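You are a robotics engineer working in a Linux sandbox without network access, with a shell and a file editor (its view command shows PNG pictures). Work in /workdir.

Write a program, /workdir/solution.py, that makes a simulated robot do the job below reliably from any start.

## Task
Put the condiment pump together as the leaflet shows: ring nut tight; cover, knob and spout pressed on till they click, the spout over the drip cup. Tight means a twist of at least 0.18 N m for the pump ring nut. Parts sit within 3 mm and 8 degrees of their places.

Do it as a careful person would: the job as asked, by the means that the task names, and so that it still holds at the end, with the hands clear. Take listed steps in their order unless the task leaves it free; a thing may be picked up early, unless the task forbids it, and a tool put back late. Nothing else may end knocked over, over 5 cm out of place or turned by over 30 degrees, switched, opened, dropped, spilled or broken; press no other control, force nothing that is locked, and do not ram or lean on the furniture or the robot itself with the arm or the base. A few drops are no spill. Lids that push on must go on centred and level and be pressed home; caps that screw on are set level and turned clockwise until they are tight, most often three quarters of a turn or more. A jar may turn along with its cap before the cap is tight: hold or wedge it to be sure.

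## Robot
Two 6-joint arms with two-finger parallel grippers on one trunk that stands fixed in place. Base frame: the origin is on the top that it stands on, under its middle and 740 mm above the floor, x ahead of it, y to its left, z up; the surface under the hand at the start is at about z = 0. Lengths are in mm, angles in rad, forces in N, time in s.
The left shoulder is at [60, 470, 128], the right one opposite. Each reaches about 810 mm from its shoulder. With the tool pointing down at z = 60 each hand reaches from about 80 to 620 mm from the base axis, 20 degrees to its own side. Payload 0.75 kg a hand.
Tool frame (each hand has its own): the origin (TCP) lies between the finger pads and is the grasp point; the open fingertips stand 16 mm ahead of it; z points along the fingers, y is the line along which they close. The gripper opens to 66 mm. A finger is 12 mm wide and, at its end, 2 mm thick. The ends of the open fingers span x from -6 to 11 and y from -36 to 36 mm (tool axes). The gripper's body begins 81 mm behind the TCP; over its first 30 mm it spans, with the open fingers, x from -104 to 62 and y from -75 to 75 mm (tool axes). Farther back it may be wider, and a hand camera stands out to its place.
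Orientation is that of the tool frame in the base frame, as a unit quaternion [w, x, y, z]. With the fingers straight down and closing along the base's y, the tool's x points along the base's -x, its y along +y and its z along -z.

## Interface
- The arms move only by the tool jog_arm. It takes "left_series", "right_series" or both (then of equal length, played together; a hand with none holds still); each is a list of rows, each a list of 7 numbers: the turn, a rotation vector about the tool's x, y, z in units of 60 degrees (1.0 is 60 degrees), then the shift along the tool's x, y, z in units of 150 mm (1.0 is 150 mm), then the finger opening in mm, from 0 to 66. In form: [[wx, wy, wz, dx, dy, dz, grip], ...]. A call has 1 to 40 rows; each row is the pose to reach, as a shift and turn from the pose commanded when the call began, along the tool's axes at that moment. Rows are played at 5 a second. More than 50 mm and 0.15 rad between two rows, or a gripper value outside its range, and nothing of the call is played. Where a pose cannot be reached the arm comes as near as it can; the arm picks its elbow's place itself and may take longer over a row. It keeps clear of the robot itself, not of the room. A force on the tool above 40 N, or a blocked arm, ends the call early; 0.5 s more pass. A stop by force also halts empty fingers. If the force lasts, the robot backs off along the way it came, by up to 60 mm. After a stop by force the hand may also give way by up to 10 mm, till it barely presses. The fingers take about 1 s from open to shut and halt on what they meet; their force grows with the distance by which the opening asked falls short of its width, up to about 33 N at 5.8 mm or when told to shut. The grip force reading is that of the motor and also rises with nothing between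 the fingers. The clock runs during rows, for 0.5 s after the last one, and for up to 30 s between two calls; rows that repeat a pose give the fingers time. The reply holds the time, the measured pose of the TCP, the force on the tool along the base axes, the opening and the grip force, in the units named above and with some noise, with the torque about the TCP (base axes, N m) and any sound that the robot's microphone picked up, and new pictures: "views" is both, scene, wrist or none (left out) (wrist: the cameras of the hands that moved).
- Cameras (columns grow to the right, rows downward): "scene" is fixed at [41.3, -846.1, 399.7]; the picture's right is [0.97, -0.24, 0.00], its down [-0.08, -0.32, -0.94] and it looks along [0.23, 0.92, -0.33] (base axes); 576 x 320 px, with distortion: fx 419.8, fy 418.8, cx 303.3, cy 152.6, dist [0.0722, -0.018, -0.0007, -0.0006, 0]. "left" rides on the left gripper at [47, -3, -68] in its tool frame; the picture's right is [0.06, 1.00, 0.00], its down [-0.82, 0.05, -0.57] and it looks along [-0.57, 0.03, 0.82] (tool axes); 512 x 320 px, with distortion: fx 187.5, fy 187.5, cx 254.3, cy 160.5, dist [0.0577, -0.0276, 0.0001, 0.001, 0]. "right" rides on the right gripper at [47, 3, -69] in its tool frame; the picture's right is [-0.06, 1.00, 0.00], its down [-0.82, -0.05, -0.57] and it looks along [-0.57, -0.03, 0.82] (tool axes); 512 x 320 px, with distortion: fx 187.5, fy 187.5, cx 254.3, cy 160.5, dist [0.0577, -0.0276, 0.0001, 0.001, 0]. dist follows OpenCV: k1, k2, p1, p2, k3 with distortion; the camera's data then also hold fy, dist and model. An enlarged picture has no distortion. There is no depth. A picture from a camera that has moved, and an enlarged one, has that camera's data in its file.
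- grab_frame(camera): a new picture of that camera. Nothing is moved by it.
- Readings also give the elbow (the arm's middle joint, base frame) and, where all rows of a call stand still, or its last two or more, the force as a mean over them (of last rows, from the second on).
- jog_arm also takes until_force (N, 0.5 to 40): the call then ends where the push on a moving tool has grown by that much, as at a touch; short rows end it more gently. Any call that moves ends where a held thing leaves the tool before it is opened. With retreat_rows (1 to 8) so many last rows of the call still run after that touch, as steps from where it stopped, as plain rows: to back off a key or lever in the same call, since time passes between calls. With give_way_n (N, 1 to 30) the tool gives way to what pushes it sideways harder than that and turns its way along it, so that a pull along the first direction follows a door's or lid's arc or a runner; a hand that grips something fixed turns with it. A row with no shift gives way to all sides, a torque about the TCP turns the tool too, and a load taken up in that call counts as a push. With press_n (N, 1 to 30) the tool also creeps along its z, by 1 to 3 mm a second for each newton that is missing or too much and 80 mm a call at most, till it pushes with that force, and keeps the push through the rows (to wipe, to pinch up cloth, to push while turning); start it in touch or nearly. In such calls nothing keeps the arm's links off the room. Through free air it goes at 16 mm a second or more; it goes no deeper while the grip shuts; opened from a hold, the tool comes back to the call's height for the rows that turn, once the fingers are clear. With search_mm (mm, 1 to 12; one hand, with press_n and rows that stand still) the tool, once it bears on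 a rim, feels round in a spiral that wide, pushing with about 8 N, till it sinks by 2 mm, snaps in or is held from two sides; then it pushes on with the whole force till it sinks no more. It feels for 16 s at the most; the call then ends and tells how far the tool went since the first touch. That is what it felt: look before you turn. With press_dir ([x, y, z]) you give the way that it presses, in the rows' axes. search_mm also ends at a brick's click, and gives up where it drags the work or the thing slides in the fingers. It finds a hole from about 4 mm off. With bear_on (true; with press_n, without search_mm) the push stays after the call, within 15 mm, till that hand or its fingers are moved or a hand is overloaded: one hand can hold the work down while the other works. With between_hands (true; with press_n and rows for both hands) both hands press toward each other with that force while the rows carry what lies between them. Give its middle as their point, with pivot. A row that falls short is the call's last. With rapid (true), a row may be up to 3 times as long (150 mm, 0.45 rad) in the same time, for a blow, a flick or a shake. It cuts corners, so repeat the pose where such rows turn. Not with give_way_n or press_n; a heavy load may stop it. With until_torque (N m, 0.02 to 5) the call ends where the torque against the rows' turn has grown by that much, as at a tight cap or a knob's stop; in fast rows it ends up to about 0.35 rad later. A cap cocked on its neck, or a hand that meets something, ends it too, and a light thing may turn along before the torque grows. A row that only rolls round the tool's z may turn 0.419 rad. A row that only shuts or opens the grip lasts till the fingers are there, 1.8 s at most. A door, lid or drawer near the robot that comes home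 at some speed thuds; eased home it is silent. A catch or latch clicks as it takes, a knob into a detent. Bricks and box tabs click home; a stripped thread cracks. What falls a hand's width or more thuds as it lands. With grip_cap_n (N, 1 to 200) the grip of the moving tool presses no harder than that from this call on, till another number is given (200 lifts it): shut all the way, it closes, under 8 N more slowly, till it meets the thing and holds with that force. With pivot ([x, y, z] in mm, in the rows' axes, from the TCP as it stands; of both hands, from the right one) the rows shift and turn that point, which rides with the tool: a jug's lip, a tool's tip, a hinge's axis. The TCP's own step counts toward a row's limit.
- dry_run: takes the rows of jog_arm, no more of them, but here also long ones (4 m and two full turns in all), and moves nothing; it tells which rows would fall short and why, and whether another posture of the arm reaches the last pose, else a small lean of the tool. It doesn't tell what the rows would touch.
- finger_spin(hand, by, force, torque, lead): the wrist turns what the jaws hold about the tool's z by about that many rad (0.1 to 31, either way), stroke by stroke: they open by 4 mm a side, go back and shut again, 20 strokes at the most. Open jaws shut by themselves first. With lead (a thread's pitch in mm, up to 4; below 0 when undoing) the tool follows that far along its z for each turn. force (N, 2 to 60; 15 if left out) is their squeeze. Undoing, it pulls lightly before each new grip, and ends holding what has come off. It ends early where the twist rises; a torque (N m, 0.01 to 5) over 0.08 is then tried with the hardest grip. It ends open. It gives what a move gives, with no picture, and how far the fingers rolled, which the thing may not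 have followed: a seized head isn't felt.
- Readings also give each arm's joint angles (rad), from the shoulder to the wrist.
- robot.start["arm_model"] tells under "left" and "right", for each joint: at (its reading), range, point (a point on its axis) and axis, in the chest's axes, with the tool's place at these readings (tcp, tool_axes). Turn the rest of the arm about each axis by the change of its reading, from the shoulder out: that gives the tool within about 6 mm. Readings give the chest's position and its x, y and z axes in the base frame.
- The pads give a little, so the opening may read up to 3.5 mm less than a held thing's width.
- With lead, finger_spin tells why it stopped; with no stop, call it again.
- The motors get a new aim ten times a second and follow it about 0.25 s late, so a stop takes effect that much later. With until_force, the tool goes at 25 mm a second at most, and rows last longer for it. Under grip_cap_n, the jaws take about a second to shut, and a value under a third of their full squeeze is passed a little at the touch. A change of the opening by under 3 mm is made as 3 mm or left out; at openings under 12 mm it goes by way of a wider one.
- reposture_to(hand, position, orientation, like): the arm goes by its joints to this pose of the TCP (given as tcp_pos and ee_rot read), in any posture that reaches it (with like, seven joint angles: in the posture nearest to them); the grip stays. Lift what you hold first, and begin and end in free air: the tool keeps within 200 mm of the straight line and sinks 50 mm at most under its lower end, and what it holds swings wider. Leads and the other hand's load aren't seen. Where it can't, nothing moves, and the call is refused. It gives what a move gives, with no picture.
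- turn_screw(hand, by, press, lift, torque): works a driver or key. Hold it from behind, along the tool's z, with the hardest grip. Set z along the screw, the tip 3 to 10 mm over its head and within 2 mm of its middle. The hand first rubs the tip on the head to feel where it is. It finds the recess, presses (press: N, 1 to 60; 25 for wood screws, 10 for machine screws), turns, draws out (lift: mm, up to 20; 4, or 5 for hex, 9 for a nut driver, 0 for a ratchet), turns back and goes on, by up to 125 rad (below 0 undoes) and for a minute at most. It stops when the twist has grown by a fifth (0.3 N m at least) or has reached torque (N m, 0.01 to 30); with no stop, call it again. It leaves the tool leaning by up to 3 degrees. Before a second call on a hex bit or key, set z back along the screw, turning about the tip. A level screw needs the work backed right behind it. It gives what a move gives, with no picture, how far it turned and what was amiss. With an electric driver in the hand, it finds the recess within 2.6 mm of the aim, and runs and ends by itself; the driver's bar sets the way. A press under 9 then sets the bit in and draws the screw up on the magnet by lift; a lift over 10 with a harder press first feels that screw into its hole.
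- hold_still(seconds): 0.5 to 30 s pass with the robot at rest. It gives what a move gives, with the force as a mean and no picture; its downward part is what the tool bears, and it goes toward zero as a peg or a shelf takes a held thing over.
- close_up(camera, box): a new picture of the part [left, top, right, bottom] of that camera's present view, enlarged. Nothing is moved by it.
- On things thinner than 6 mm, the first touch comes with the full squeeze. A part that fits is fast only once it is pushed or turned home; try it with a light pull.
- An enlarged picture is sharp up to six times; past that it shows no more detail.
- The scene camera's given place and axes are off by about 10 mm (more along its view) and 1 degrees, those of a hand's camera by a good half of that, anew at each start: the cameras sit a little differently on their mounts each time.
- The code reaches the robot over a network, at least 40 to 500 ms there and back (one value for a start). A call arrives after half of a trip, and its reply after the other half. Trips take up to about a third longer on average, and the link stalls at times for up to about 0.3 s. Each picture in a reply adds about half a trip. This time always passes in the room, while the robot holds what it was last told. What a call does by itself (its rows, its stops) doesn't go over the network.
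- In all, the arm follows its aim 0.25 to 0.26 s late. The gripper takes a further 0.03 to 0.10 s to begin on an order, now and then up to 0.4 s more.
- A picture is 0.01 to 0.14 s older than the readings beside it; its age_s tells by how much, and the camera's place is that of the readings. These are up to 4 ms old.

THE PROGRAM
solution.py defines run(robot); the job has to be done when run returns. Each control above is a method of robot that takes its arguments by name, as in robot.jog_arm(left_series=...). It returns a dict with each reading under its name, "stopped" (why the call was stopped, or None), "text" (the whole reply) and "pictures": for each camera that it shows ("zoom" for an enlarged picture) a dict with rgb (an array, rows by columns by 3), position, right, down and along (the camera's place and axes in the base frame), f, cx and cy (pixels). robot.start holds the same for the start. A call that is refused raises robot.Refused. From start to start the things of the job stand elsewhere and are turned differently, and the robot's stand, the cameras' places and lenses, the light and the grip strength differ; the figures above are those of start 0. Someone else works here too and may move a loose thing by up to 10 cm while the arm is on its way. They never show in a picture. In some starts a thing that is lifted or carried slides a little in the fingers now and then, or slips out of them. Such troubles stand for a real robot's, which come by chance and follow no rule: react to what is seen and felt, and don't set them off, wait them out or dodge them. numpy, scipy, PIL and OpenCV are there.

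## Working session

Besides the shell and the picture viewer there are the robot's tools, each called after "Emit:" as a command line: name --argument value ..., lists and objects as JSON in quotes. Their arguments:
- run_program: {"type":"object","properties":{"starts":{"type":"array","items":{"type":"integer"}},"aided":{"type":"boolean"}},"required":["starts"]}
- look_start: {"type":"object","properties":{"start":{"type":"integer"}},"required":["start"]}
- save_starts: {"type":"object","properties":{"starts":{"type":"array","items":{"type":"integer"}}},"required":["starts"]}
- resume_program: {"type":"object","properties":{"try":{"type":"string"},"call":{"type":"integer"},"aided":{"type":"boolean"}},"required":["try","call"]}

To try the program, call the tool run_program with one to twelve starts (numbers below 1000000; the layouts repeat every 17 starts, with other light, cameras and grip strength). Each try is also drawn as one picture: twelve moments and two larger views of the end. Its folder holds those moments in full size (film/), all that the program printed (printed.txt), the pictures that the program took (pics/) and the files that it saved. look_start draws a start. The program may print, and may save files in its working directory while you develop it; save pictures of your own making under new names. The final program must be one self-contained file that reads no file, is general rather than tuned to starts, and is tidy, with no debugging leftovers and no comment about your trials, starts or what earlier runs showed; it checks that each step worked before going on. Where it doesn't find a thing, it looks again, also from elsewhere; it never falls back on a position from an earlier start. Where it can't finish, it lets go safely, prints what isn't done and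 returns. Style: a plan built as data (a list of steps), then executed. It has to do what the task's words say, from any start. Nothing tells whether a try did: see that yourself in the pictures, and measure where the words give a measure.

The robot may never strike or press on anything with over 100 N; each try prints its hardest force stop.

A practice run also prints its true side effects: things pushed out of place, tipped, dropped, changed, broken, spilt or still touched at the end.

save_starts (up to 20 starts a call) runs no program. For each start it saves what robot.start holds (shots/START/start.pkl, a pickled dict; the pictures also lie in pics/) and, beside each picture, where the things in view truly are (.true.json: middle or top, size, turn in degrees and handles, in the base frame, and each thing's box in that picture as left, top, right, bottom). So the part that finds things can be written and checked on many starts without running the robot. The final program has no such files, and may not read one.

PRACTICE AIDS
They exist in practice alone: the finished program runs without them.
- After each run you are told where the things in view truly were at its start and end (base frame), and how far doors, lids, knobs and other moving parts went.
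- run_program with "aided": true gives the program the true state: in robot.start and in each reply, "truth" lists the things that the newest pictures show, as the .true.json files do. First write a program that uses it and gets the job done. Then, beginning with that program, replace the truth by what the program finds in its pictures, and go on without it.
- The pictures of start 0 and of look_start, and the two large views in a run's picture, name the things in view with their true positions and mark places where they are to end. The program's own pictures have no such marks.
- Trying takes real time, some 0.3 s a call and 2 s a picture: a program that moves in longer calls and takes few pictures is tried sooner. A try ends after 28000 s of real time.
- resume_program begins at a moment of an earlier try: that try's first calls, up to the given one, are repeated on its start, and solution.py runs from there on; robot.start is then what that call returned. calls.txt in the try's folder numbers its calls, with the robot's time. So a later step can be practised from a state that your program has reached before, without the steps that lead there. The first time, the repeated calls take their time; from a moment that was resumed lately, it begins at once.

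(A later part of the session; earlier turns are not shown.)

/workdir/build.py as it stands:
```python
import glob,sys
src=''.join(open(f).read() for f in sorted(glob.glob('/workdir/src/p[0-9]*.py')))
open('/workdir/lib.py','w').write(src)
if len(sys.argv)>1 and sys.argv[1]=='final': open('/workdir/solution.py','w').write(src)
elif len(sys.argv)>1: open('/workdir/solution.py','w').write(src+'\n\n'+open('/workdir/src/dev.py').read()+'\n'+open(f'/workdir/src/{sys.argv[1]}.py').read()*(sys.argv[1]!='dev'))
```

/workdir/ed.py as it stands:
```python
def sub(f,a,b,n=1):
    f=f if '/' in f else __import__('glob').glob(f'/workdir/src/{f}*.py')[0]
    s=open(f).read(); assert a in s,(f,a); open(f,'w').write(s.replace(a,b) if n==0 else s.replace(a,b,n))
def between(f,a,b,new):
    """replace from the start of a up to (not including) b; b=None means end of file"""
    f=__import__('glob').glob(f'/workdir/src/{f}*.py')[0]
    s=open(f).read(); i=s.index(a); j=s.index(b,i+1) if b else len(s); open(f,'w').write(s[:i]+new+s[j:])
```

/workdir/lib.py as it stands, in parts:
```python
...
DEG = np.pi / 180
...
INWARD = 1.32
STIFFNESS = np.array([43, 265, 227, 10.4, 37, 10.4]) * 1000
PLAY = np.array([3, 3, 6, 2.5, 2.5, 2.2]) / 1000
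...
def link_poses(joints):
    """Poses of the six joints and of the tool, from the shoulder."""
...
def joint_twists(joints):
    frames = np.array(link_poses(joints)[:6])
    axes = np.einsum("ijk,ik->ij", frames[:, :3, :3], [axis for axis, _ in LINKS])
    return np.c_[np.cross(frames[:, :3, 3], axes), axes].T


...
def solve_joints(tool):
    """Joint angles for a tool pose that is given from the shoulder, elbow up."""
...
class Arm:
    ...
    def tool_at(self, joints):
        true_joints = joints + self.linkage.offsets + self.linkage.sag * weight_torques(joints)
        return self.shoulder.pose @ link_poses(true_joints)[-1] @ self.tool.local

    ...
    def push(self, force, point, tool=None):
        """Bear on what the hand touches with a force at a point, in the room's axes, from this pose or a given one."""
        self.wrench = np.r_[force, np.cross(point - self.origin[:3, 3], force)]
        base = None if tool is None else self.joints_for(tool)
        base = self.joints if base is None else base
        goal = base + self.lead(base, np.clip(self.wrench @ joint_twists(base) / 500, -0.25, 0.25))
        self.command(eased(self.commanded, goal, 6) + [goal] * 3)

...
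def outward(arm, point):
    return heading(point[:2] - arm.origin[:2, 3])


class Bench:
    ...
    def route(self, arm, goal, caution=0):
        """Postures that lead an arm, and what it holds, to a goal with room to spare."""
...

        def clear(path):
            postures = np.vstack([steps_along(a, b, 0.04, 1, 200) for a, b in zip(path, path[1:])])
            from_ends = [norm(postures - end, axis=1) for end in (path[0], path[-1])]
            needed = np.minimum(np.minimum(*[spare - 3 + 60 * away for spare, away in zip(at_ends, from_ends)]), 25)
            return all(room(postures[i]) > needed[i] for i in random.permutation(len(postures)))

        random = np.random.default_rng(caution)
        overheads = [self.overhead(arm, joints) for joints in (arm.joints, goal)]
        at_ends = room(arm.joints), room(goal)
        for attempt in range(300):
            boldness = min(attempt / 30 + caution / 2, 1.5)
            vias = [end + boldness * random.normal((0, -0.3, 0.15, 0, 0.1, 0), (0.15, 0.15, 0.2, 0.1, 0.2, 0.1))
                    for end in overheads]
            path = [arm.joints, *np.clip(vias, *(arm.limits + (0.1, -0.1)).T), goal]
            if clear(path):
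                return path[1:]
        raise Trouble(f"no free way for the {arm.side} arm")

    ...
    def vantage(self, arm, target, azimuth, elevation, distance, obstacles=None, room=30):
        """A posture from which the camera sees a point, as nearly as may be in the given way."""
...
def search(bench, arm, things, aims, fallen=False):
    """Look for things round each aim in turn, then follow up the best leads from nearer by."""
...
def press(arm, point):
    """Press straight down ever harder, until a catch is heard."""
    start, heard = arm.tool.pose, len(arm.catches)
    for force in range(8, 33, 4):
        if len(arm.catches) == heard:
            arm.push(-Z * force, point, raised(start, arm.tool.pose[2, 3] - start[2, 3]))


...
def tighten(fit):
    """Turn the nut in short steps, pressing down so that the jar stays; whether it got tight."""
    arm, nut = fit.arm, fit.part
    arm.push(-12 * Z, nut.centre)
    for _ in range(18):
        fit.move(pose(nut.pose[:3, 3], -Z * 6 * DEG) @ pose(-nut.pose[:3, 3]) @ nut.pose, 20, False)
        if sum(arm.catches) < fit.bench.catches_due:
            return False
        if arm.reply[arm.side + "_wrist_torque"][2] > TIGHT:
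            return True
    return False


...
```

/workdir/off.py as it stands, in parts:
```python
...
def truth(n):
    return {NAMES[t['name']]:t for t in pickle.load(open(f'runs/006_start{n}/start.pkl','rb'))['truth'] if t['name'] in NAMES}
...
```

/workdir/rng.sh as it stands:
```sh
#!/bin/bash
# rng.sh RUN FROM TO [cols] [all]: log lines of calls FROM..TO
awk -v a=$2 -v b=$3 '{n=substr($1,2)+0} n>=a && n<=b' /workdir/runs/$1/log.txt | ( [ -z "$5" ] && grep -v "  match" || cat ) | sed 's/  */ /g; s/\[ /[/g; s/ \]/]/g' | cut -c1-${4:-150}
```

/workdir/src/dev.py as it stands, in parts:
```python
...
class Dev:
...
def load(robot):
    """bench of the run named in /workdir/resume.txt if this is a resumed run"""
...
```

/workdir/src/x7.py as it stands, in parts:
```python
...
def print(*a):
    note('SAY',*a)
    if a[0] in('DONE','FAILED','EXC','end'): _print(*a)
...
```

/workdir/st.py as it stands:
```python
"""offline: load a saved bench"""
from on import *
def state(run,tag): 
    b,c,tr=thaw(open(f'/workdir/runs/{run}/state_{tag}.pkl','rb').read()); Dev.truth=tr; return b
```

```bash
cd /workdir; ./rng.sh 042_start0 717 737 140 | grep -E "push|SOUND|travel"; echo; ./rng.sh 042_start15 186 232 140 | grep -E "push|SOUND|travel|REL|STOPPED"; for s in 4 6 9 10 11 13 14; do echo == $s;  awk '/STEP cover/{f=1} /STEP barrel/{f=0} f' runs/042_start$s/log.txt | grep -E "push|SOUND" | sed 's/  */ /g; s/\[ /[/g; s/ \]/]/g' | grep -B1 -A1 SOUND | grep -v SOUND| cut -c1-140; done
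```

```text
[720] travel r [318. -13. 182.] q [0.92 -1.06 1.21 0.37 1.08 2.32] err [-1. -9. -16. 0. 8. 0.]
[733] push r [-0. -0. -8.] tcp [315.08 9.21 131.52] F [4.45 9.95 12.36] T [0.06 0.56 -0.12] lag [-9. 32. 32. -24. 4. -29.]
[734] push r [-0. -0. -12.] tcp [314.74 8.16 131.88] F [0.85 6.55 14.94] T [0.46 0.47 -0.31] lag [-13. 42. 37. -34. 10. -37.]
[735] SOUND ['heard: snap']
[735] push r [-0. -0. -16.] tcp [313.98 6.81 132.23] F [0.53 7.4 19.11] T [0.52 0.65 -0.39] lag [-19. 55. 40. -41. 18. -51.]
[736] push r [0. 0. 0.] tcp [314.35 7.7 132.55] F [3.04 3.72 1.18] T [-0.09 0.1 0.01] lag [-2. 9. 14. 4. -6. 0.]

[205] push l [-0. -0. -8.] tcp [322.85 -0.89 132.95] F [7.23 -12.47 12.8] T [0.25 0.61 0.05] lag [5. 34. 16. 25. 10. 14.]
[206] push l [-0. -0. -12.] tcp [322.67 -0.06 132.68] F [-4.42 2.71 10.1] T [-0.27 0.33 0.12] lag [11. 42. 26. 25. 6. 15.]
[207] push l [-0. -0. -16.] tcp [322.36 0.3 132.56] F [4.78 -12.5 20.92] T [0.35 0.92 0.1] lag [16. 55. 26. 34. 14. 22.]
[208] push l [-0. -0. -20.] tcp [322.1 1.3 132.06] F [-1.87 -4.12 20.98] T [-0.04 0.84 0.2] lag [21. 63. 33. 40. 12. 36.]
[209] push l [-0. -0. -24.] tcp [321.68 1.29 132.14] F [-3.5 -3.42 26.09] T [0.17 1.19 0.21] lag [27. 73. 40. 47. 14. 38.]
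[210] STOPPED jog_arm stopped in row 4 (left hand): the force on the tool passed its limit at 43 N (the readings are from after the stop); t
[210] WHERE command < command < push < press < press_cover < press_on < carry_out
[211] push l [0. 0. 0.] tcp [322.17 0.51 134.81] F [-0.57 0.56 -3.62] T [-0.06 0.04 0.03] lag [1. -1. 6. -3. -7. 2.]
[216] travel l [319. 14. 186.] q [-1. -0.98 1.02 -0.16 1.22 -2.45] err [-2. -15. 1. 5. -3. -3.]
[225] push l [-0. -0. -8.] tcp [317.83 -0.86 132.56] F [0.75 -2.52 7.82] T [-0.28 0.29 0.11] lag [3. 35. 12. 15. 13. 4.]
[226] push l [-0. -0. -12.] tcp [317.71 -0.52 132.42] F [-0.38 -1.14 11.18] T [-0.4 0.29 0.19] lag [5. 43. 20. 23. 16. 7.]
[227] push l [-0. -0. -16.] tcp [317.51 -0.21 131.94] F [2.72 -6.95 17.08] T [-0.26 0.53 0.15] lag [10. 52. 26. 21. 23. 13.]
[228] SOUND ['heard: snap']
[228] push l [-0. -0. -20.] tcp [317.59 0.12 131.43] F [2.64 -8.8 21.29] T [-0.17 0.93 0.25] lag [10. 59. 34. 32. 25. 30.]
[229] push l [0. 0. 0.] tcp [318.19 0.06 131.89] F [1.45 -2.28 -0.36] T [-0.03 0.12 -0.02] lag [1. 13. 1. -4. 3. 0.]
== 4
[217] push r [-0. -0. -20.] tcp [371.82 -41.46 135.14] F [4.14 6.91 18.76] T [0.4 -0.03 -0.13] lag [-6. 45. 49. -9. 14. -8.]
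[218] push r [-0. -0. -24.] tcp [371.63 -42.05 134.54] F [5.62 9.65 23.57] T [0.34 0.29 -0.16] lag [-6. 54. 53. -15. 21. -12.]
== 6
[203] push l [-0. -0. -20.] tcp [367.57 38.09 131.68] F [1.66 -4.15 18.93] T [-0.23 0.25 0.01] lag [7. 53. 39. 20. 11. 11.]
[204] push l [-0. -0. -24.] tcp [367.56 38.31 131.39] F [7.6 -13.07 27.82] T [0.05 0.83 0.17] lag [7. 61. 46. 27. 13. 26.]
== 9
[214] push r [-0. -0. -16.] tcp [332.61 -64.93 134.32] F [1.11 4. 14.78] T [0.41 0.07 -0.14] lag [-5. 34. 41. -5. 11. -16.]
[215] push r [-0. -0. -20.] tcp [332.61 -65.63 133.62] F [5.25 10.05 20.98] T [0.38 0.57 -0.17] lag [-4. 43. 45. -12. 19. -35.]
== 10
[212] push l [-0. -0. -12.] tcp [403.18 24.66 131.88] F [1.77 -5.38 17.3] T [-0.16 0.57 0.08] lag [12. 46. 33. 31. 11. 26.]
[213] push l [-0. -0. -16.] tcp [399.65 25.15 131.38] F [-1.54 -3.02 20.36] T [-0.03 0.88 0.07] lag [20. 55. 41. 39. 2. 37.]
== 11
[190] push l [-0. -0. -20.] tcp [362.25 56.39 134.16] F [3.72 -6.02 18.51] T [-0.31 0.16 0.09] lag [2. 59. 35. 13. 27. 12.]
[191] push l [-0. -0. -24.] tcp [361.6 57.35 133.68] F [1.66 -4. 22.28] T [-0.51 0.21 0.23] lag [2. 66. 43. 19. 25. 20.]
== 13
[184] push l [-0. -0. -12.] tcp [331.8 45.34 132.46] F [-0.81 -4.47 15.66] T [-0.14 0.39 0.15] lag [15. 45. 23. 35. 10. 15.]
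[185] push l [-0. -0. -16.] tcp [331.4 45.49 131.97] F [0.72 -8.61 19.92] T [0.01 0.82 0.26] lag [21. 54. 30. 44. 11. 29.]
== 14
[196] push l [-0. -0. -16.] tcp [346.39 -11.1 134.06] F [3.17 -8.26 17.42] T [-0.26 0.39 0.11] lag [9. 51. 31. 17. 19. 22.]
[197] push l [-0. -0. -20.] tcp [346.39 -10.69 133.67] F [7.42 -14.33 23.82] T [0.01 0.88 0.15] lag [10. 60. 37. 27. 25. 37.]
```

```bash
cd /workdir; tail -52 src/dev.py | cut -c1-260; cat > t12.py <<'E'
import re,glob
from lib import *
np.set_printoptions(suppress=True,precision=2,linewidth=150)
def arr(s): return np.array([float(x) for x in s.split()])
rows=[]
for f in glob.glob('runs/04[012]_start*/log.txt'):
    q={}; tp={}; seq=[]; step=''
    for l in open(f):
        if 'STEP' in l: step=l.split()[-1]
        m=re.search(r'travel (.) \[(.*?)\] q \[(.*?)\]',l)
        if m: q[m[1]]=arr(m[3]); seq=[]; continue
        m=re.search(r'push (.) \[(.*?)\] tcp \[(.*?)\] F \[(.*?)\] T \[(.*?)\] lag \[(.*?)\]',l)
        if m and step in('cover','knob','spout') and m[1] in q:
            s=m[1]; T=link_poses(q[s])[-1].copy(); o=np.array([60,470 if s=='l' else -470,128])
            T[:3,3]=arr(m[3])-o; j=solve_joints(T)
            F=arr(m[4]); W=-np.r_[F,np.cross(T[:3,3],F)+1000*arr(m[5])]
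            tau=W@joint_twists(j)/1000
            nom=arr(m[2]); taun=np.r_[nom,np.cross(T[:3,3],nom)]@joint_twists(j)/1000
            rows.append((f,step,s,-nom[2],tau,arr(m[6]),taun,j))
for j in range(6):
    X=[];Yy=[]
    for a,b in zip(rows,rows[1:]):
        if a[0]==b[0] and a[1]==b[1] and a[2]==b[2] and a[3]>=12 and b[3]==0:
            X.append(a[5][j]-b[5][j]); Yy.append(a[4][j]-b[4][j])
    X=np.array(X)/1000;Yy=np.array(Yy); k=X@Yy/(X@X); print(j,len(X),'K',round(k,1),'res',np.std(Yy-k*X).round(2),'model',STIFFNESS[j]/1000)
for st in('cover','knob','spout'):
  for n in (0,8,12,16,20):
    r=[x for x in rows if x[3]==n and x[1]==st and x[2]=='r']
    if len(r)>3: print(st,n,len(r),'tau',np.mean([x[4] for x in r],0),'sd',np.std([x[4]-x[6] for x in r],0),'nominal',np.mean([x[6] for x in r],0))
E
python t12.py
```

```text
    owner.__setitem__(name,g) if isinstance(owner,dict) else setattr(owner,name,g)
def _line(r,arm,tool,*a,**k):
    e=arm.tool.pose[:3,3]-tool[:3,3]; note('line',arm.side[0],'to',tool[:3,3].round(1),'err',e,'rot',twist_of(inv(tool)@arm.tool.pose)[3:]/DEG,'F',np.array(arm.reply[arm.side+'_contact_force']),'gap',arm.gap,'Tz',arm.reply[arm.side+'_wrist_torque'][2])
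wrap(Arm,'line',_line)
wrap(Arm,'may_reach',lambda r,arm,tool: own_room(arm.joints_for(tool))<=15 and note('ASK',r,float(own_room(arm.joints_for(tool)))))
wrap(Arm,'grip',lambda r,arm,o,*a,**k: note('grip',arm.side[0],float(o),'->',arm.gap,arm.reply[arm.side+'_gripper_force']))
wrap(Bench,'travel',lambda r,b,arm,goal: note('travel',arm.side[0],arm.tool.pose[:3,3].round(0),'q',arm.joints,'err',((arm.joints-goal)*1000).round(0)))
wrap(globals(),'examine',lambda r,b,arm,th,fallen: note('EXAMINE',th.name,float(r),th.found,off_truth(th)))
wrap(Arm,'push',lambda r,arm,f,p,*a,**k: note('push',arm.side[0],np.round(f,1),'tcp',arm.tool.pose[:3,3],'F',np.array(arm.reply[arm.side+'_mean force']),'T',np.array(arm.reply[arm.side+'_wrist_torque']),'lag',((arm.commanded-arm.joints)*1000).round(0)))
Dev.moves=[]
_follow=Arm.follow
def follow(self,path,speed=30,free=True,**o):
    q0,c0,est=self.joints,self.commanded,self.friction.estimates.copy(); r=_follow(self,path,speed,free,**o)
    Dev.moves.append(dict(side=self.side,q0=q0,c0=c0,path=np.array([p for p in path if p is not None]),q1=self.joints,c1=self.commanded,est=est,speed=speed,free=free,call=Dev.calls,t=self.reply['time_s'])); return r
Arm.follow=follow
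def in_hand(r,b,thing,hold,*a):
    note('INHAND',thing.name,hold.arm.side,'tilt',angle_between(hold.arm.tool.pose[:3,2],-Z)/DEG,'merit',hold.merit,'spot',moved(thing.local,hold.grip.point),'turn',twist_of(thing.local@hold.grasp)[3:]/DEG,'gap',hold.arm.gap)
wrap(globals(),'pick_up',in_hand)
wrap(globals(),'hand_over',lambda r,b,m: in_hand(r,b,m.taking.arm.held,m.taking))
_cmd=Arm.command
def command(self,c,**o):
    c0=self.commanded
    try: _cmd(self,c,**o)
    except Trouble:
        note('STOPTEXT',[l for l in self.reply['text'].split('\n') if not l.startswith(('left_','right_','chest','time'))],'from',c0,'to',c[-1],'at',self.joints,'own',min(own_room(q) for q in c))
        Dev.stops.append(dict(side=self.side,c0=c0,c=np.array(c),at=self.joints,text=self.reply['text'],opening=self.opening,other=[self.reply[s+'_joint angles'] for s in('left','right')])); pickle.dump(Dev.stops,open('stops.pkl','wb'))
        raise
    finally:
        if 'until_torque' in o: note('STROKE T',np.array(self.reply[self.side+'_wrist_torque']),'F',np.array(self.reply[self.side+'_contact_force']),'gap',self.gap,'q',self.joints)
Arm.command=command; Dev.stops=[]
wrap(globals(),'nipple_support',lambda r,*a: note('NIPPLE',int(r.argmax()*3),float(r.max()),'second',float(np.roll(r,-r.argmax())[5:-5].max())))
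def key(r): return str(r.get('time_s'))
def save(b,tag):
    open(f'state_{tag}.pkl','wb').write(freeze((b,Dev.calls,Dev.truth))); note('SAVED',tag,Dev.calls); open('states.txt','a').write(f'{tag} {Dev.calls} {key(Dev.last)}\n')
def load(robot):
    """bench of the run named in /workdir/resume.txt if this is a resumed run"""
    if robot.start['time_s']<1: return None,None
    import glob
    if robot.start.get('time_s') is None: note(robot.start.keys())
    pos=np.array(robot.start['left_tcp_pos']+robot.start['right_tcp_pos']) if 'left_tcp_pos' in robot.start else None
    opts=[]
    for line in open('/workdir/resume.txt'):
        run,tag=line.split(); b=thaw(open(f'/workdir/runs/{run}/state_{tag}.pkl','rb').read(),robot)[0]
        opts.append((sum(norm(np.subtract(a.reply[a.side+'_tcp_pos'],robot.start[a.side+'_tcp_pos'])) for a in b.arms),run,tag))
    _,run,tag=min(opts); note('LOAD',min(opts))
    b,Dev.calls,tr=thaw(open(f'/workdir/runs/{run}/state_{tag}.pkl','rb').read(),robot); Dev.truth={**tr,**Dev.truth}
    for a in b.arms: a.__dict__.setdefault('wrench',np.zeros(6))
    return b,tag
import sys,types
_m=types.ModuleType('soldev'); sys.modules['soldev']=_m
for _k,_v in list(globals().items()):
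    if isinstance(_v,(type,types.FunctionType)) and getattr(_v,'__module__',None)==__name__: _v.__module__='soldev'; setattr(_m,_k,_v)
0 90 K 76.7 res 0.34 model 43.0
1 90 K 248.9 res 1.85 model 265.0
2 90 K 282.0 res 2.34 model 227.0
3 90 K 73.7 res 0.73 model 10.4
4 90 K 103.9 res 1.18 model 37.0
5 90 K 12.2 res 0.1 model 10.4
cover 0 5 tau [ 0.02 -0.04 -0.13 -0.02 -0.11 -0.02] sd [0.15 0.34 0.86 0.04 0.48 0.02] nominal [0. 0. 0. 0. 0. 0.]
cover 8 5 tau [-0.02  5.9   5.76 -0.32  1.93 -0.05] sd [0.14 1.17 1.04 0.14 0.42 0.06] nominal [ 0.    4.07  2.86 -0.11  0.52 -0.  ]
cover 12 5 tau [-0.26  7.47  7.03 -0.55  2.25 -0.1 ] sd [0.16 1.42 2.06 0.15 0.92 0.08] nominal [ 0.    6.1   4.29 -0.16  0.78  0.  ]
cover 16 5 tau [-0.24  9.05  8.34 -0.83  2.73 -0.27] sd [0.14 0.95 1.36 0.27 0.61 0.16] nominal [ 0.    8.11  5.71 -0.21  1.05 -0.  ]
knob 0 32 tau [ 0.01 -0.38  0.25 -0.02  0.37 -0.03] sd [0.36 0.98 1.53 0.19 0.95 0.04] nominal [0. 0. 0. 0. 0. 0.]
knob 8 25 tau [-0.71  6.52  4.77 -1.42  1.09 -0.07] sd [0.46 1.55 1.61 0.36 0.97 0.09] nominal [ 0.    4.3   2.88 -0.56  0.46  0.  ]
knob 12 23 tau [-1.24  9.5   7.74 -2.29  2.22 -0.12] sd [0.48 1.21 1.03 0.46 0.8  0.12] nominal [ 0.    6.44  4.32 -0.85  0.69  0.  ]
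knob 16 10 tau [-1.95 11.48  9.33 -2.92  2.55 -0.17] sd [0.7  1.43 1.52 0.57 0.94 0.24] nominal [ 0.    8.47  5.68 -1.14  0.84  0.  ]
knob 20 5 tau [-2.13 15.07 11.95 -3.31  3.19 -0.24] sd [0.87 0.37 0.82 0.85 0.84 0.29] nominal [ 0.   10.56  7.12 -1.27  1.09 -0.  ]
spout 0 26 tau [ 0.08 -1.19 -0.74 -0.04 -0.17  0.  ] sd [0.45 1.16 1.57 0.25 0.98 0.05] nominal [0. 0. 0. 0. 0. 0.]
spout 8 9 tau [ 0.06  6.29  5.33  0.08  0.62 -0.01] sd [0.35 1.58 1.45 0.78 1.22 0.07] nominal [ 0.    4.24  2.61  0.04 -0.15 -0.  ]
spout 12 6 tau [ 0.48  6.57  4.74  0.73  0.95 -0.  ] sd [0.13 1.18 1.38 0.11 0.67 0.02] nominal [0.   6.3  3.74 0.34 0.15 0.  ]
spout 16 5 tau [0.69 8.09 6.11 0.94 1.38 0.01] sd [0.23 0.53 1.23 0.12 0.89 0.02] nominal [0.   8.44 4.98 0.46 0.18 0.  ]
```

```bash
cd /workdir; cat > t13.py <<'E'
import pickle,re,numpy as np,glob
np.set_printoptions(suppress=True,precision=0,linewidth=150)
for s in (0,4,6,9,10,11,13,14,15):
    d=f'runs/042_start{s}'; mv=pickle.load(open(d+'/moves.pkl','rb')); step=''; calls=[]
    for l in open(d+'/log.txt'):
        if 'STEP' in l: step=l.split()[-1]
        if step=='knob' and ' push ' in l: calls.append(int(l[1:l.index(']')]))
    c=calls[0]; a=[m for m in mv if m['call']<c][-1]; b=[m for m in mv if m['call']>c][0]
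    print(s,'q',np.round(a['q1'],2).tolist(),'moved by',(b['q0']-a['q1'])*1000)
E
python t13.py; ls runs/042_start0; head -c 600 runs/042_start0/calls.txt
```

```text
0 q [0.93, -0.89, 0.8, 0.38, 1.42, 2.17] moved by [ 31. -15.  12. -93.  -5. -11.]
4 q [0.82, -1.02, 1.0, 0.33, 1.28, 2.17] moved by [ 21.  -2.  -6. -71.  11.   9.]
6 q [0.88, -0.95, 0.96, 0.45, 1.05, 2.32] moved by [ 23.   1. -13. -79.  20.  10.]
9 q [0.76, -1.0, 0.97, 0.5, 1.53, 1.71] moved by [ 24. -13.   5. -80.  -7. -12.]
10 q [0.83, -0.92, 0.91, 0.43, 1.08, 2.27] moved by [ 16.  -3.  -7. -56.  17.  12.]
11 q [0.91, -0.83, 0.78, 0.47, 1.13, 2.28] moved by [ 16. -11.   9. -51.  -2.   3.]
13 q [0.98, -0.88, 0.78, 0.3, 1.29, -0.58] moved by [ 18.  -3.   3. -50.   9.   7.]
14 q [0.83, -0.92, 0.84, 0.46, 1.42, 1.97] moved by [ 26.  -6.  -4. -77.   1.   1.]
15 q [0.9, -0.93, 0.88, 0.39, 1.44, 2.03] moved by [ 18.  -5.  -5. -61.  10.  -3.]
calls.txt
film
film.png
log.txt
moves.pkl
ov
pics
printed.txt
solution.py
state_ball.pkl
state_barrel.pkl
state_collar.pkl
state_cover.pkl
state_cup.pkl
state_knob.pkl
state_nut.pkl
state_plunger.pkl
state_spring.pkl
state_survey.pkl
state_tight.pkl
states.txt
stops.pkl
1 5.2 s jog_arm
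2 8.7 s jog_arm
3 8.9 s grab_frame
4 13.6 s jog_arm
5 13.8 s grab_frame
6 18.5 s jog_arm
7 18.7 s grab_frame
8 19.1 s close_up
9 19.5 s close_up
10 21.2 s jog_arm
11 26.5 s jog_arm
12 29.8 s jog_arm
13 30.0 s grab_frame
14 30.5 s close_up
15 30.8 s close_up
16 32.5 s jog_arm
17 37.7 s jog_arm
18 42.0 s jog_arm
19 42.3 s grab_frame
20 42.7 s close_up
21 43.0 s close_up
22 44.7 s jog_arm
23 49.9 s jog_arm
24 51.4 s jog_arm
25 51.7 s grab_frame
26 52.0 s close_up
27 52.4 s close_up
28 54.1 s jog_arm
29 59.3 s jog_arm
30 63.9 s jog_arm
31 64.1 s grab_frame
32 64.6 s close_up
33 65.
```

```bash
cd /workdir; cat > t12.py <<'E'
import re,glob,pickle
from lib import *
np.set_printoptions(suppress=True,precision=2,linewidth=150)
def arr(s): return np.array([float(x) for x in s.split()])
P=[]
for f in glob.glob('runs/04[012]_start*/log.txt'):
    mv=pickle.load(open(f.replace('log.txt','moves.pkl'),'rb')); step=''; prev=None
    for l in open(f):
        if 'STEP' in l: step=l.split()[-1]
        m=re.search(r'\[(\d+)\] push (.) \[(.*?)\] tcp \[(.*?)\] F \[(.*?)\] T \[(.*?)\] lag \[(.*?)\]',l)
        if not m: continue
        c=int(m[1]); nx=[x for x in mv if x['call']>c and x['side'][0]==m[2]]
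        if not nx: continue
        j=nx[0]['q0']; T=link_poses(j)[-1]; F=arr(m[5]); W=-np.r_[F,np.cross(T[:3,3],F)+1000*arr(m[6])]
        cur=(c,-arr(m[3])[2],W@joint_twists(j)/1000,arr(m[7])/1000,step)
        if prev and cur[1]==0 and prev[1]>=8 and c==prev[0]+1: P.append((prev[2]-cur[2],prev[3]-cur[3],step))
        prev=cur
for st in (('cover','knob','spout'),('cover',),('knob',),('spout',)):
  print(st)
  for j in range(6):
    X=np.array([p[1][j] for p in P if p[2] in st]); Yy=np.array([p[0][j] for p in P if p[2] in st])
    k=X@Yy/(X@X); print(' ',j,len(X),'K',round(k,1),'inv',round(Yy@Yy/(X@Yy),1),'res',np.std(Yy-k*X).round(2),'rms lag',np.sqrt(np.mean(X**2)).round(3))
X=np.array([p[1] for p in P]);Yy=np.array([p[0] for p in P])
print(np.linalg.lstsq(X,Yy,rcond=None)[0].T.round(0))
E
python t12.py
```

```text
('cover', 'knob', 'spout')
  0 81 K 75.0 inv 89.1 res 0.43 rms lag 0.013
  1 81 K 247.9 inv 253.8 res 1.62 rms lag 0.043
  2 81 K 292.4 inv 314.8 res 2.2 rms lag 0.028
  3 81 K 55.2 inv 56.5 res 0.26 rms lag 0.033
  4 81 K 100.8 inv 126.2 res 1.08 rms lag 0.021
  5 81 K 11.8 inv 14.6 res 0.1 rms lag 0.017
('cover',)
  0 24 K 76.5 inv 84.4 res 0.33 rms lag 0.014
  1 24 K 240.7 inv 244.7 res 1.52 rms lag 0.05
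  2 24 K 287.4 inv 306.6 res 2.36 rms lag 0.032
  3 24 K 59.2 inv 60.5 res 0.25 rms lag 0.03
  4 24 K 97.1 inv 113.0 res 1.04 rms lag 0.027
  5 24 K 12.3 inv 13.1 res 0.08 rms lag 0.028
('knob',)
  0 37 K 75.6 inv 85.2 res 0.41 rms lag 0.015
  1 37 K 250.6 inv 255.4 res 1.4 rms lag 0.041
  2 37 K 282.3 inv 303.4 res 2.02 rms lag 0.027
  3 37 K 56.3 inv 57.0 res 0.2 rms lag 0.033
  4 37 K 105.6 inv 134.9 res 1.01 rms lag 0.018
  5 37 K 11.2 inv 16.2 res 0.08 rms lag 0.011
('spout',)
  0 20 K 61.1 inv 168.9 res 0.52 rms lag 0.007
  1 20 K 257.8 inv 269.4 res 1.97 rms lag 0.036
  2 20 K 328.8 inv 355.3 res 2.13 rms lag 0.023
  3 20 K 50.3 inv 51.7 res 0.27 rms lag 0.036
  4 20 K 101.1 inv 139.3 res 1.22 rms lag 0.02
  5 20 K 4.5 inv 70.2 res 0.11 rms lag 0.007
[[ 65.  -1.   4.   4.  -3.   5.]
 [ 38. 199.  95. -11. -30.  -3.]
 [ 19. 110. 143.   1. -22. -27.]
 [ 19.   2.   2.  47.  -6.   4.]
 [ 18. -36.  62.  -8.  97.  -3.]
 [ -4.   0.  -1.   4.  -0.  10.]]
```

```bash
cd /workdir; cat > t11.py <<'E'
from st import *
import on
for s in (9,10,6):
    b=state(f'042_start{s}','spout'); print(s,{k:(Dev.truth[k]['centre'],Dev.truth[k]['call']) for k in('ball','spring','plunger')})
E
python t11.py; cat src/p5_search.py
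```

```text
9 {'ball': ([339.0, -67.0, 41.0], 863), 'spring': ([338.0, -68.0, 81.0], 863), 'plunger': ([338.0, -67.0, 153.0], 863)}
10 {'ball': ([401.0, 15.0, 41.0], 325), 'spring': ([400.0, 14.0, 81.0], 933), 'plunger': ([400.0, 15.0, 153.0], 933)}
6 {'ball': ([368.0, 29.0, 41.0], 917), 'spring': ([369.0, 29.0, 81.0], 917), 'plunger': ([369.0, 29.0, 153.0], 917)}


# ---------------------------------------------------------------- finding the things

def tray_mask(picture, tray):
    red, green, blue = picture.smooth.transpose(2, 0, 1)
    excess = blue - np.maximum(red, 0.8 * green) if tray.name == "blue tray" else green - np.maximum(red, blue)
    return np.clip(excess / (red + green + blue + 30) * 20 - 0.3, 0, 1)


def ground_grid(middle, reach, step):
    x, y = np.meshgrid(*[np.arange(at - reach, at + reach + 0.1, step) for at in middle[:2]])
    return np.c_[x.ravel(), y.ravel(), np.zeros(x.size)]


def find_tray(bench, arm, tray):
    """Find a tray by its colour, in front of an arm, and align the arm's camera with it."""
    aim = np.array([320, 0.65 * arm.origin[1, 3], 0])
    for attempt in range(5):
        bench.travel(arm, bench.vantage(arm, aim, attempt * 0.3, 70 * DEG, 380))
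        picture = bench.photograph(arm)
        mask, ground = tray_mask(picture, tray), ground_grid(aim, 350, 4)
        seen = moved(inv(arm.camera.pose), ground)
        values = sample(mask, picture.project(seen)[None])[0] * picture.shows(seen)
        cells = (values > 0.5).reshape(2 * [int(len(ground) ** 0.5)]).astype(np.uint8)
        count, labels, stats, _ = cv2.connectedComponentsWithStats(cv2.morphologyEx(cells, cv2.MORPH_OPEN, np.ones((3, 3))))
        if count < 2:
            continue
        patch = ground[labels.ravel() == 1 + stats[1:, cv2.CC_STAT_AREA].argmax(), :2]
        middle, _, angle = cv2.minAreaRect(patch.astype(np.float32))
        aim = np.r_[middle, 0]
        tray.put(None, pose(aim, Z * wrapped(4 * angle * DEG) / 4), spread(20, 0.1, 0.02, 4))
        picture.smooth = np.dstack([100 * mask] * 3)
        found = bench.compare(arm, picture, tray, lambda view: outline([TRAY], inv(view)[:3, 3], 6))
        if found and found.quality > 0.5:
            bench.accept(arm, tray, found, FINEST * 12 ** 2)
            tray.found = True
            return
    raise Trouble(f"the {tray.name} is not to be seen")


def calibrate(bench, arm, tray):
    """Learn an arm's errors by looking at its tray from several sides."""
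    views = [((0, 0), 30, 65, 320), ((0, 0), -60, 60, 300), ((-60, 0), 80, 65, 280), ((40, 0), 0, 40, 280),
             ((0, 0), -110, 70, 300)]
    sign = np.sign(arm.origin[1, 3])
    for (x, y), azimuth, elevation, distance in views:
        aim = moved(tray.pose, (x, y, 0))
        bench.travel(arm, bench.vantage(arm, aim, sign * azimuth * DEG, elevation * DEG, distance))
        bench.register(arm, bench.photograph(arm), tray, 5)
        bench.register(arm, bench.photograph(arm, aim[None], 110), tray, 5)
        bench.calibrate_fingers(arm)
        arm.grip(arm.opening - 12)
    arm.grip(WIDE_OPEN)


KEYED = ("jar", "cover", "spout")
TONES = {"cup": "red", "collar": "red", "nut": "dark", "knob": "dark", "ball": "pale"}
STOCK = (("cover", "barrel", "spring", "ball"), ("plunger", "cup", "nut", "knob", "collar", "spout"))


def yaws(step):
    return [turned(Z, angle * DEG) for angle in np.arange(0, 360, step)]


def resting(thing, turn):
    """The pose in which a thing, turned so, touches the floor with its middle over the origin."""
    middle = moved(turn, thing.middle) if abs(turn[2, 2]) < 0.9 else np.zeros(3)
    return pose(-np.r_[middle[:2], moved(turn, thing.surface)[:, 2].min()]) @ turn


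def rests(thing, fallen):
    """The poses in which a thing may be met, with how far it may lean from them (degrees)."""
    if thing.name == "spout":
        leans = [turned(Y, 7 * DEG)] + [turned(X, angle * DEG) for angle in (85, -85, 100, -100)]
        return [(yaw @ resting(thing, lean), 6) for lean in leans for yaw in yaws(12)]
    found = [(yaw, 0.2) for yaw in yaws(15 if thing.name == "jar" else 360)]
    if thing.name == "plunger":
        found = [(np.eye(4), 2)]
    if fallen and thing.name not in ("jar", "cover", "ball"):
        found += [(yaw @ resting(thing, turned(Y, 90 * DEG)), 6) for yaw in yaws(12)]
        found += [(resting(thing, turned(Y, np.pi)), 2)] * (thing.name in ("nut", "knob", "cup"))
    return found


def scan(arm, picture, thing, poses, places, step, count):
    """Edge support of a thing for each pose at each place; places lie step mm apart."""
    to_camera, eye = inv(arm.camera.pose), arm.camera.pose[:3, 3]
    scores = np.zeros((len(poses), len(places)))
    tiles = np.unique(np.floor((places - places.min(0))[:, :2] / 70), axis=0, return_inverse=True)[1]
    for tile in range(tiles.max() + 1):
        here = places[tiles == tile]
        grain = norm(here.mean(0) - eye) / picture.focal[0]
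        slack = int(2 ** np.clip(np.round(np.log2(0.7 * step / grain)), 0, 4))
        for i, rest in enumerate(poses):
            points, tangents = outline(thing.solids, moved(inv(rest), eye - here.mean(0)), 10 * thing.radius / count)
            scores[i, tiles == tile] = picture.support(moved(to_camera, moved(rest, points) + here[:, None]),
                                                       tangents @ (to_camera @ rest)[:3, :3].T, slack)
    return scores


def has_tone(picture, thing, points):
    """Whether points in the camera's axes have the colour of a thing."""
    colours = sample(picture.smooth, picture.project(points)[None])[0]
    light = colours.max(1) / np.quantile(picture.smooth[::8, ::8].max(-1), 0.8)
    grey = np.ptp(colours, axis=1) < 0.25 * colours.max(1) + 8
    tones = {"red": colours[:, 0] > 1.4 * colours[:, 1:].max(1) + 5, "dark": grey & (light < 0.65),
             "pale": grey & (light > 0.55)}
    return tones.get(TONES.get(thing.name), light > 0)


def vacant(bench, thing, places):
    """At which places a thing may be: near the trays, and not inside something else."""
    others = [other.centre for other in bench.known if other not in (thing, *bench.trays)]
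    room = cKDTree(np.vstack([bench.obstacles(thing, *bench.trays), *others])[:, :2]).query(places[:, :2])[0]
    left, right = (tray.pose[1, 3] for tray in bench.trays)
    near = np.abs(places[:, 1] - (left + right) / 2) < (left - right) / 2 + TRAY.half[1] + 130
    near &= (places[:, 0] > 0) & (places[:, 0] < bench.far_edge)
    return near & (room > min(np.abs(thing.surface[:, 1]).max(), 40) - 3)


def candidates(bench, arm, picture, thing, aim, reach, fallen):
    """The likeliest poses of a thing near a point, each with its lean."""
    places = ground_grid(aim, reach, 3)
    places[:, 2] = bench.floor(places)
    middles = places + Z * min(thing.middle[2], 12)
    seen = moved(inv(arm.camera.pose), middles)
    keep = picture.shows(seen, 10) & has_tone(picture, thing, seen) & vacant(bench, thing, places)
    keep[keep] = bench.in_sight(arm, middles[keep])
    if not keep.any():
        return
    places, options = places[keep], rests(thing, fallen)
    scores = scan(arm, picture, thing, [rest for rest, _ in options], places, 3, 50)
    turns = np.array([rest[:3, :3].ravel() for rest, _ in options])
    for _ in range(3 if len(options) == 1 else 16):
        i, j = np.unravel_index(scores.argmax(), scores.shape)
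        yield pose(places[j]) @ options[i][0], options[i][1]
        scores[np.ix_(norm(turns - turns[i], axis=1) < 0.35, norm(places - places[j], axis=1) < 7)] = 0


def suppose(thing, guess, lean):
    """Put a thing where a scan sees it."""
    yaw = 4 if thing.name in KEYED or abs(guess[2, 2]) < 0.9 else 0.01
    height = 4 if thing.name == "ball" else 0.3 + 0.5 * lean
    own_axes = adjoint(inv(guess) @ pose(moved(guess, thing.middle * (1, 1, lean > 3))))
    thing.put(None, guess, own_axes @ spread(3, height, lean, yaw) @ own_axes.T)


def spot(bench, arm, picture, thing, aim, reach, fallen):
    """Suppose a thing where a picture best shows it near a point; gives how well."""
    rated = [(0, thing.pose, 0.2)]
    for guess, lean in candidates(bench, arm, picture, thing, aim, reach, fallen):
        suppose(thing, guess, lean)
        found = bench.compare(arm, picture, thing)
        if found:
            seen = guess @ twisted(found.twist)
            points = moved(seen, outline(thing.solids, moved(inv(seen), arm.camera.pose[:3, 3]), 3)[0])
            share = np.mean(picture.shows(moved(inv(arm.camera.pose), points)) & bench.in_sight(arm, points, thing))
            if thing.name == "ball":
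                middle = moved(seen, thing.middle)
                inner = moved(inv(arm.camera.pose), (points + middle) / 2)
                share = min(share, has_tone(picture, thing, inner).mean()) * vacant(bench, thing, middle[None])[0]
            rated.append((found.merit * min(1, share + 0.15), guess, lean))
    merit, guess, lean = max(rated, key=lambda entry: entry[0])
    suppose(thing, guess, lean)
    return merit


def examine(bench, arm, thing, fallen):
    """Take a close look at a supposed thing; it counts as found if it shows well."""
    picture = bench.photograph(arm, thing.cloud, 16)
    merit = spot(bench, arm, picture, thing, thing.centre, 36 if thing.name == "jar" else 27, fallen)
    if merit > SURE_MATCH:
        thing.found = bool(bench.register(arm, picture, thing, 3))
    return merit


def search(bench, arm, things, aims, fallen=False):
    """Look for things round each aim in turn, then follow up the best leads from nearer by."""
    leads = []
    for aim in aims:
        if all(thing.found for thing in things):
            return
        with suppress(Trouble):
            bench.visit(arm, aim)
            picture = bench.photograph(arm, aim[None], 125)
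            for thing in things:
                if not thing.found and spot(bench, arm, picture, thing, aim, 190, fallen) > 0.35:
                    leads.append((examine(bench, arm, thing, fallen), thing, thing.pose))
    for _, thing, guess in sorted(leads, key=lambda lead: -lead[0])[:8]:
        for turn in (-40, 40):
            if not thing.found:
                suppose(thing, guess, 1)
                with suppress(Trouble):
                    bench.visit(arm, thing.centre, turn, 65, 200)
                    if examine(bench, arm, thing, fallen) < GOOD_MATCH:
                        break


def sweep(bench, arm):
    """Points to look at so that all of an arm's side of the table is seen."""
    centre, side = bench.trays[bench.arms.index(arm)].pose[:3, 3], np.sign(arm.origin[1, 3])
    offsets = (90, -90), (90, 100), (-60, 100), (-60, -90), (-200, -130), (-190, 40), (20, 190), (-150, -240)
    return [centre * (1, 1, 0) + (x, side * y, 0) for x, y in offsets]


def free_arms(bench, point):
    """The arms that hold nothing, the nearer to a point first."""
    return sorted((arm for arm in bench.arms if not arm.held), key=lambda arm: norm(arm.origin[:3, 3] - point))


def find_again(bench, thing):
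    """Search for a thing that is not where it was: first nearby, then on the whole table."""
    last, thing.found = thing.centre * (1, 1, 0), False
    arms = free_arms(bench, last)
    search(bench, arms[0], [thing], [last + shift for shift in (0, 70 * Y, -70 * Y, 60 * X, -70 * X)], True)
    for arm in arms:
        search(bench, arm, [thing], sweep(bench, arm) + [X * x + 0.12 * Y * arm.origin[1, 3] for x in (230, 400)], True)
    if not thing.found:
        thing.put(None, pose(last - thing.middle), EXACT)
        raise Trouble(f"the {thing.name} is nowhere to be seen")


def nipple_support(arm, picture, cover):
    """How well a picture shows the cover's nipple at each of 120 turns of the cover."""
    supports = []
    for yaw in yaws(3):
        view = inv(arm.camera.pose) @ cover.pose @ yaw
        points, tangents = outline(cover.solids[1:], inv(view)[:3, 3], 1)
        supports.append(picture.support(moved(view, points)[None], tangents @ view[:3, :3].T, 2)[0])
    return np.array(supports)


def revisit(bench, thing):
    """Look at a loose thing from near by and from two sides; search for it if it has gone."""
    for _ in range(3):
        if not thing.found:
            find_again(bench, thing)
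        arm = free_arms(bench, thing.centre)[0]
        verdicts, supports = [], 0
        for turn in (-35, 35):
            bench.visit(arm, thing.centre, turn, 60, 170 + thing.radius)
            picture = bench.photograph(arm, thing.cloud)
            verdicts.append(bench.register(arm, picture, thing, 2))
            if thing.name == "ball":
                bench.register(arm, picture, min(bench.trays, key=lambda tray: norm(tray.centre - thing.centre)), 4)
            if thing.name == "cover":
                supports += nipple_support(arm, picture, thing)
        if not (verdicts[-1] or verdicts == [True, None]):
            thing.found = False
            continue
        if thing.name == "cover":
            thing.put(None, thing.pose @ yaws(3)[supports.argmax()], spread(1, 0.3, 0.2, 3))
            bench.register(arm, picture, thing, 2)
        return settle(bench, thing)
    raise Trouble(f"the {thing.name} does not show clearly")


def settle(bench, thing):
    """Take it that a thing which is nearly on the floor rests on it."""
    lowest = thing.cloud[thing.cloud[:, 2].argmin()]
    rise = bench.floor(lowest[None])[0] - lowest[2]
    if abs(rise) < 3.5:
        thing.observe(None, np.r_[Z, np.cross(lowest, Z)] @ adjoint(thing.pose), rise, 0.4)


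def survey(bench):
    """Learn the arms' errors and find everything on the table."""
    for task in (find_tray, calibrate):
        for arm, tray in zip(bench.arms, bench.trays):
            task(bench, arm, tray)
    jar = bench.things["jar"]
    middle = np.mean([tray.pose[:3, 3] for tray in bench.trays], axis=0)
    for arm, names in zip(bench.arms, STOCK):
        search(bench, arm, [jar], [middle + 40 * Z + shift for shift in (0, 60 * X, -60 * X)])
        for turn in (-30, 30) if jar.found else ():
            bench.visit(arm, jar.centre, turn, 45)
            bench.register(arm, bench.photograph(arm, jar.cloud), jar, 3)
        for group in (names[:-1], names[-1:]):
            search(bench, arm, [bench.things[name] for name in group], sweep(bench, arm))
        bench.park(arm)
    for thing in bench.things.values():
        if not thing.found:
            with suppress(Trouble):
                find_again(bench, thing)
    bench.surveyed = True
```

```bash
cd /workdir; cat > e.py <<'E'
from ed import *
sub('p3','STIFFNESS = np.array([43, 265, 227, 10.4, 37, 10.4]) * 1000','STIFFNESS = np.array([78, 250, 280, 56, 100, 12]) * 1000')
sub('p4','def clear(path):','def clear(path, wanted):')
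sub('p4','zip(at_ends, from_ends)]), 25)','zip(at_ends, from_ends)]), wanted)')
sub('p4','''        for attempt in range(300):''','''        for attempt in range(500):''')
sub('p4','if clear(path):','if clear(path, np.clip(32 - attempt / 14, 9, 25)):')
sub('p8','''        if len(arm.catches) == heard:''','''        if len(arm.catches) == heard and norm(arm.reply[arm.side + "_contact_force"]) < 31:''')
sub('p8','arm.push(-12 * Z, nut.centre)','arm.push(-15 * Z, nut.centre)')
E
python e.py; python build.py x7; cat > t11.py <<'E'
from st import *
import time
b=state('042_start0','cup')
L,R=b.arms; t=b.things['spout']
goal=b.vantage(R,t.centre,outward(R,t.centre)-35*DEG,60*DEG,170+t.radius)
for c in range(3):
    t0=time.time()
    try: p=b.route(R,goal,c); print([np.round(R.tool_at(q)[:3,3]) for q in p],time.time()-t0)
    except Trouble as e: print(e,time.time()-t0)
E
python t11.py
```

```text
[array([179., -22., 422.]), array([ 222., -356.,  232.]), array([ 295., -355.,  158.])] 5.445970296859741
[array([153., -63., 238.]), array([ 166., -486.,  219.]), array([ 295., -355.,  158.])] 5.379636287689209
[array([213.,  66., 265.]), array([ 114., -428.,  253.]), array([ 295., -355.,  158.])] 5.311644792556763
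```

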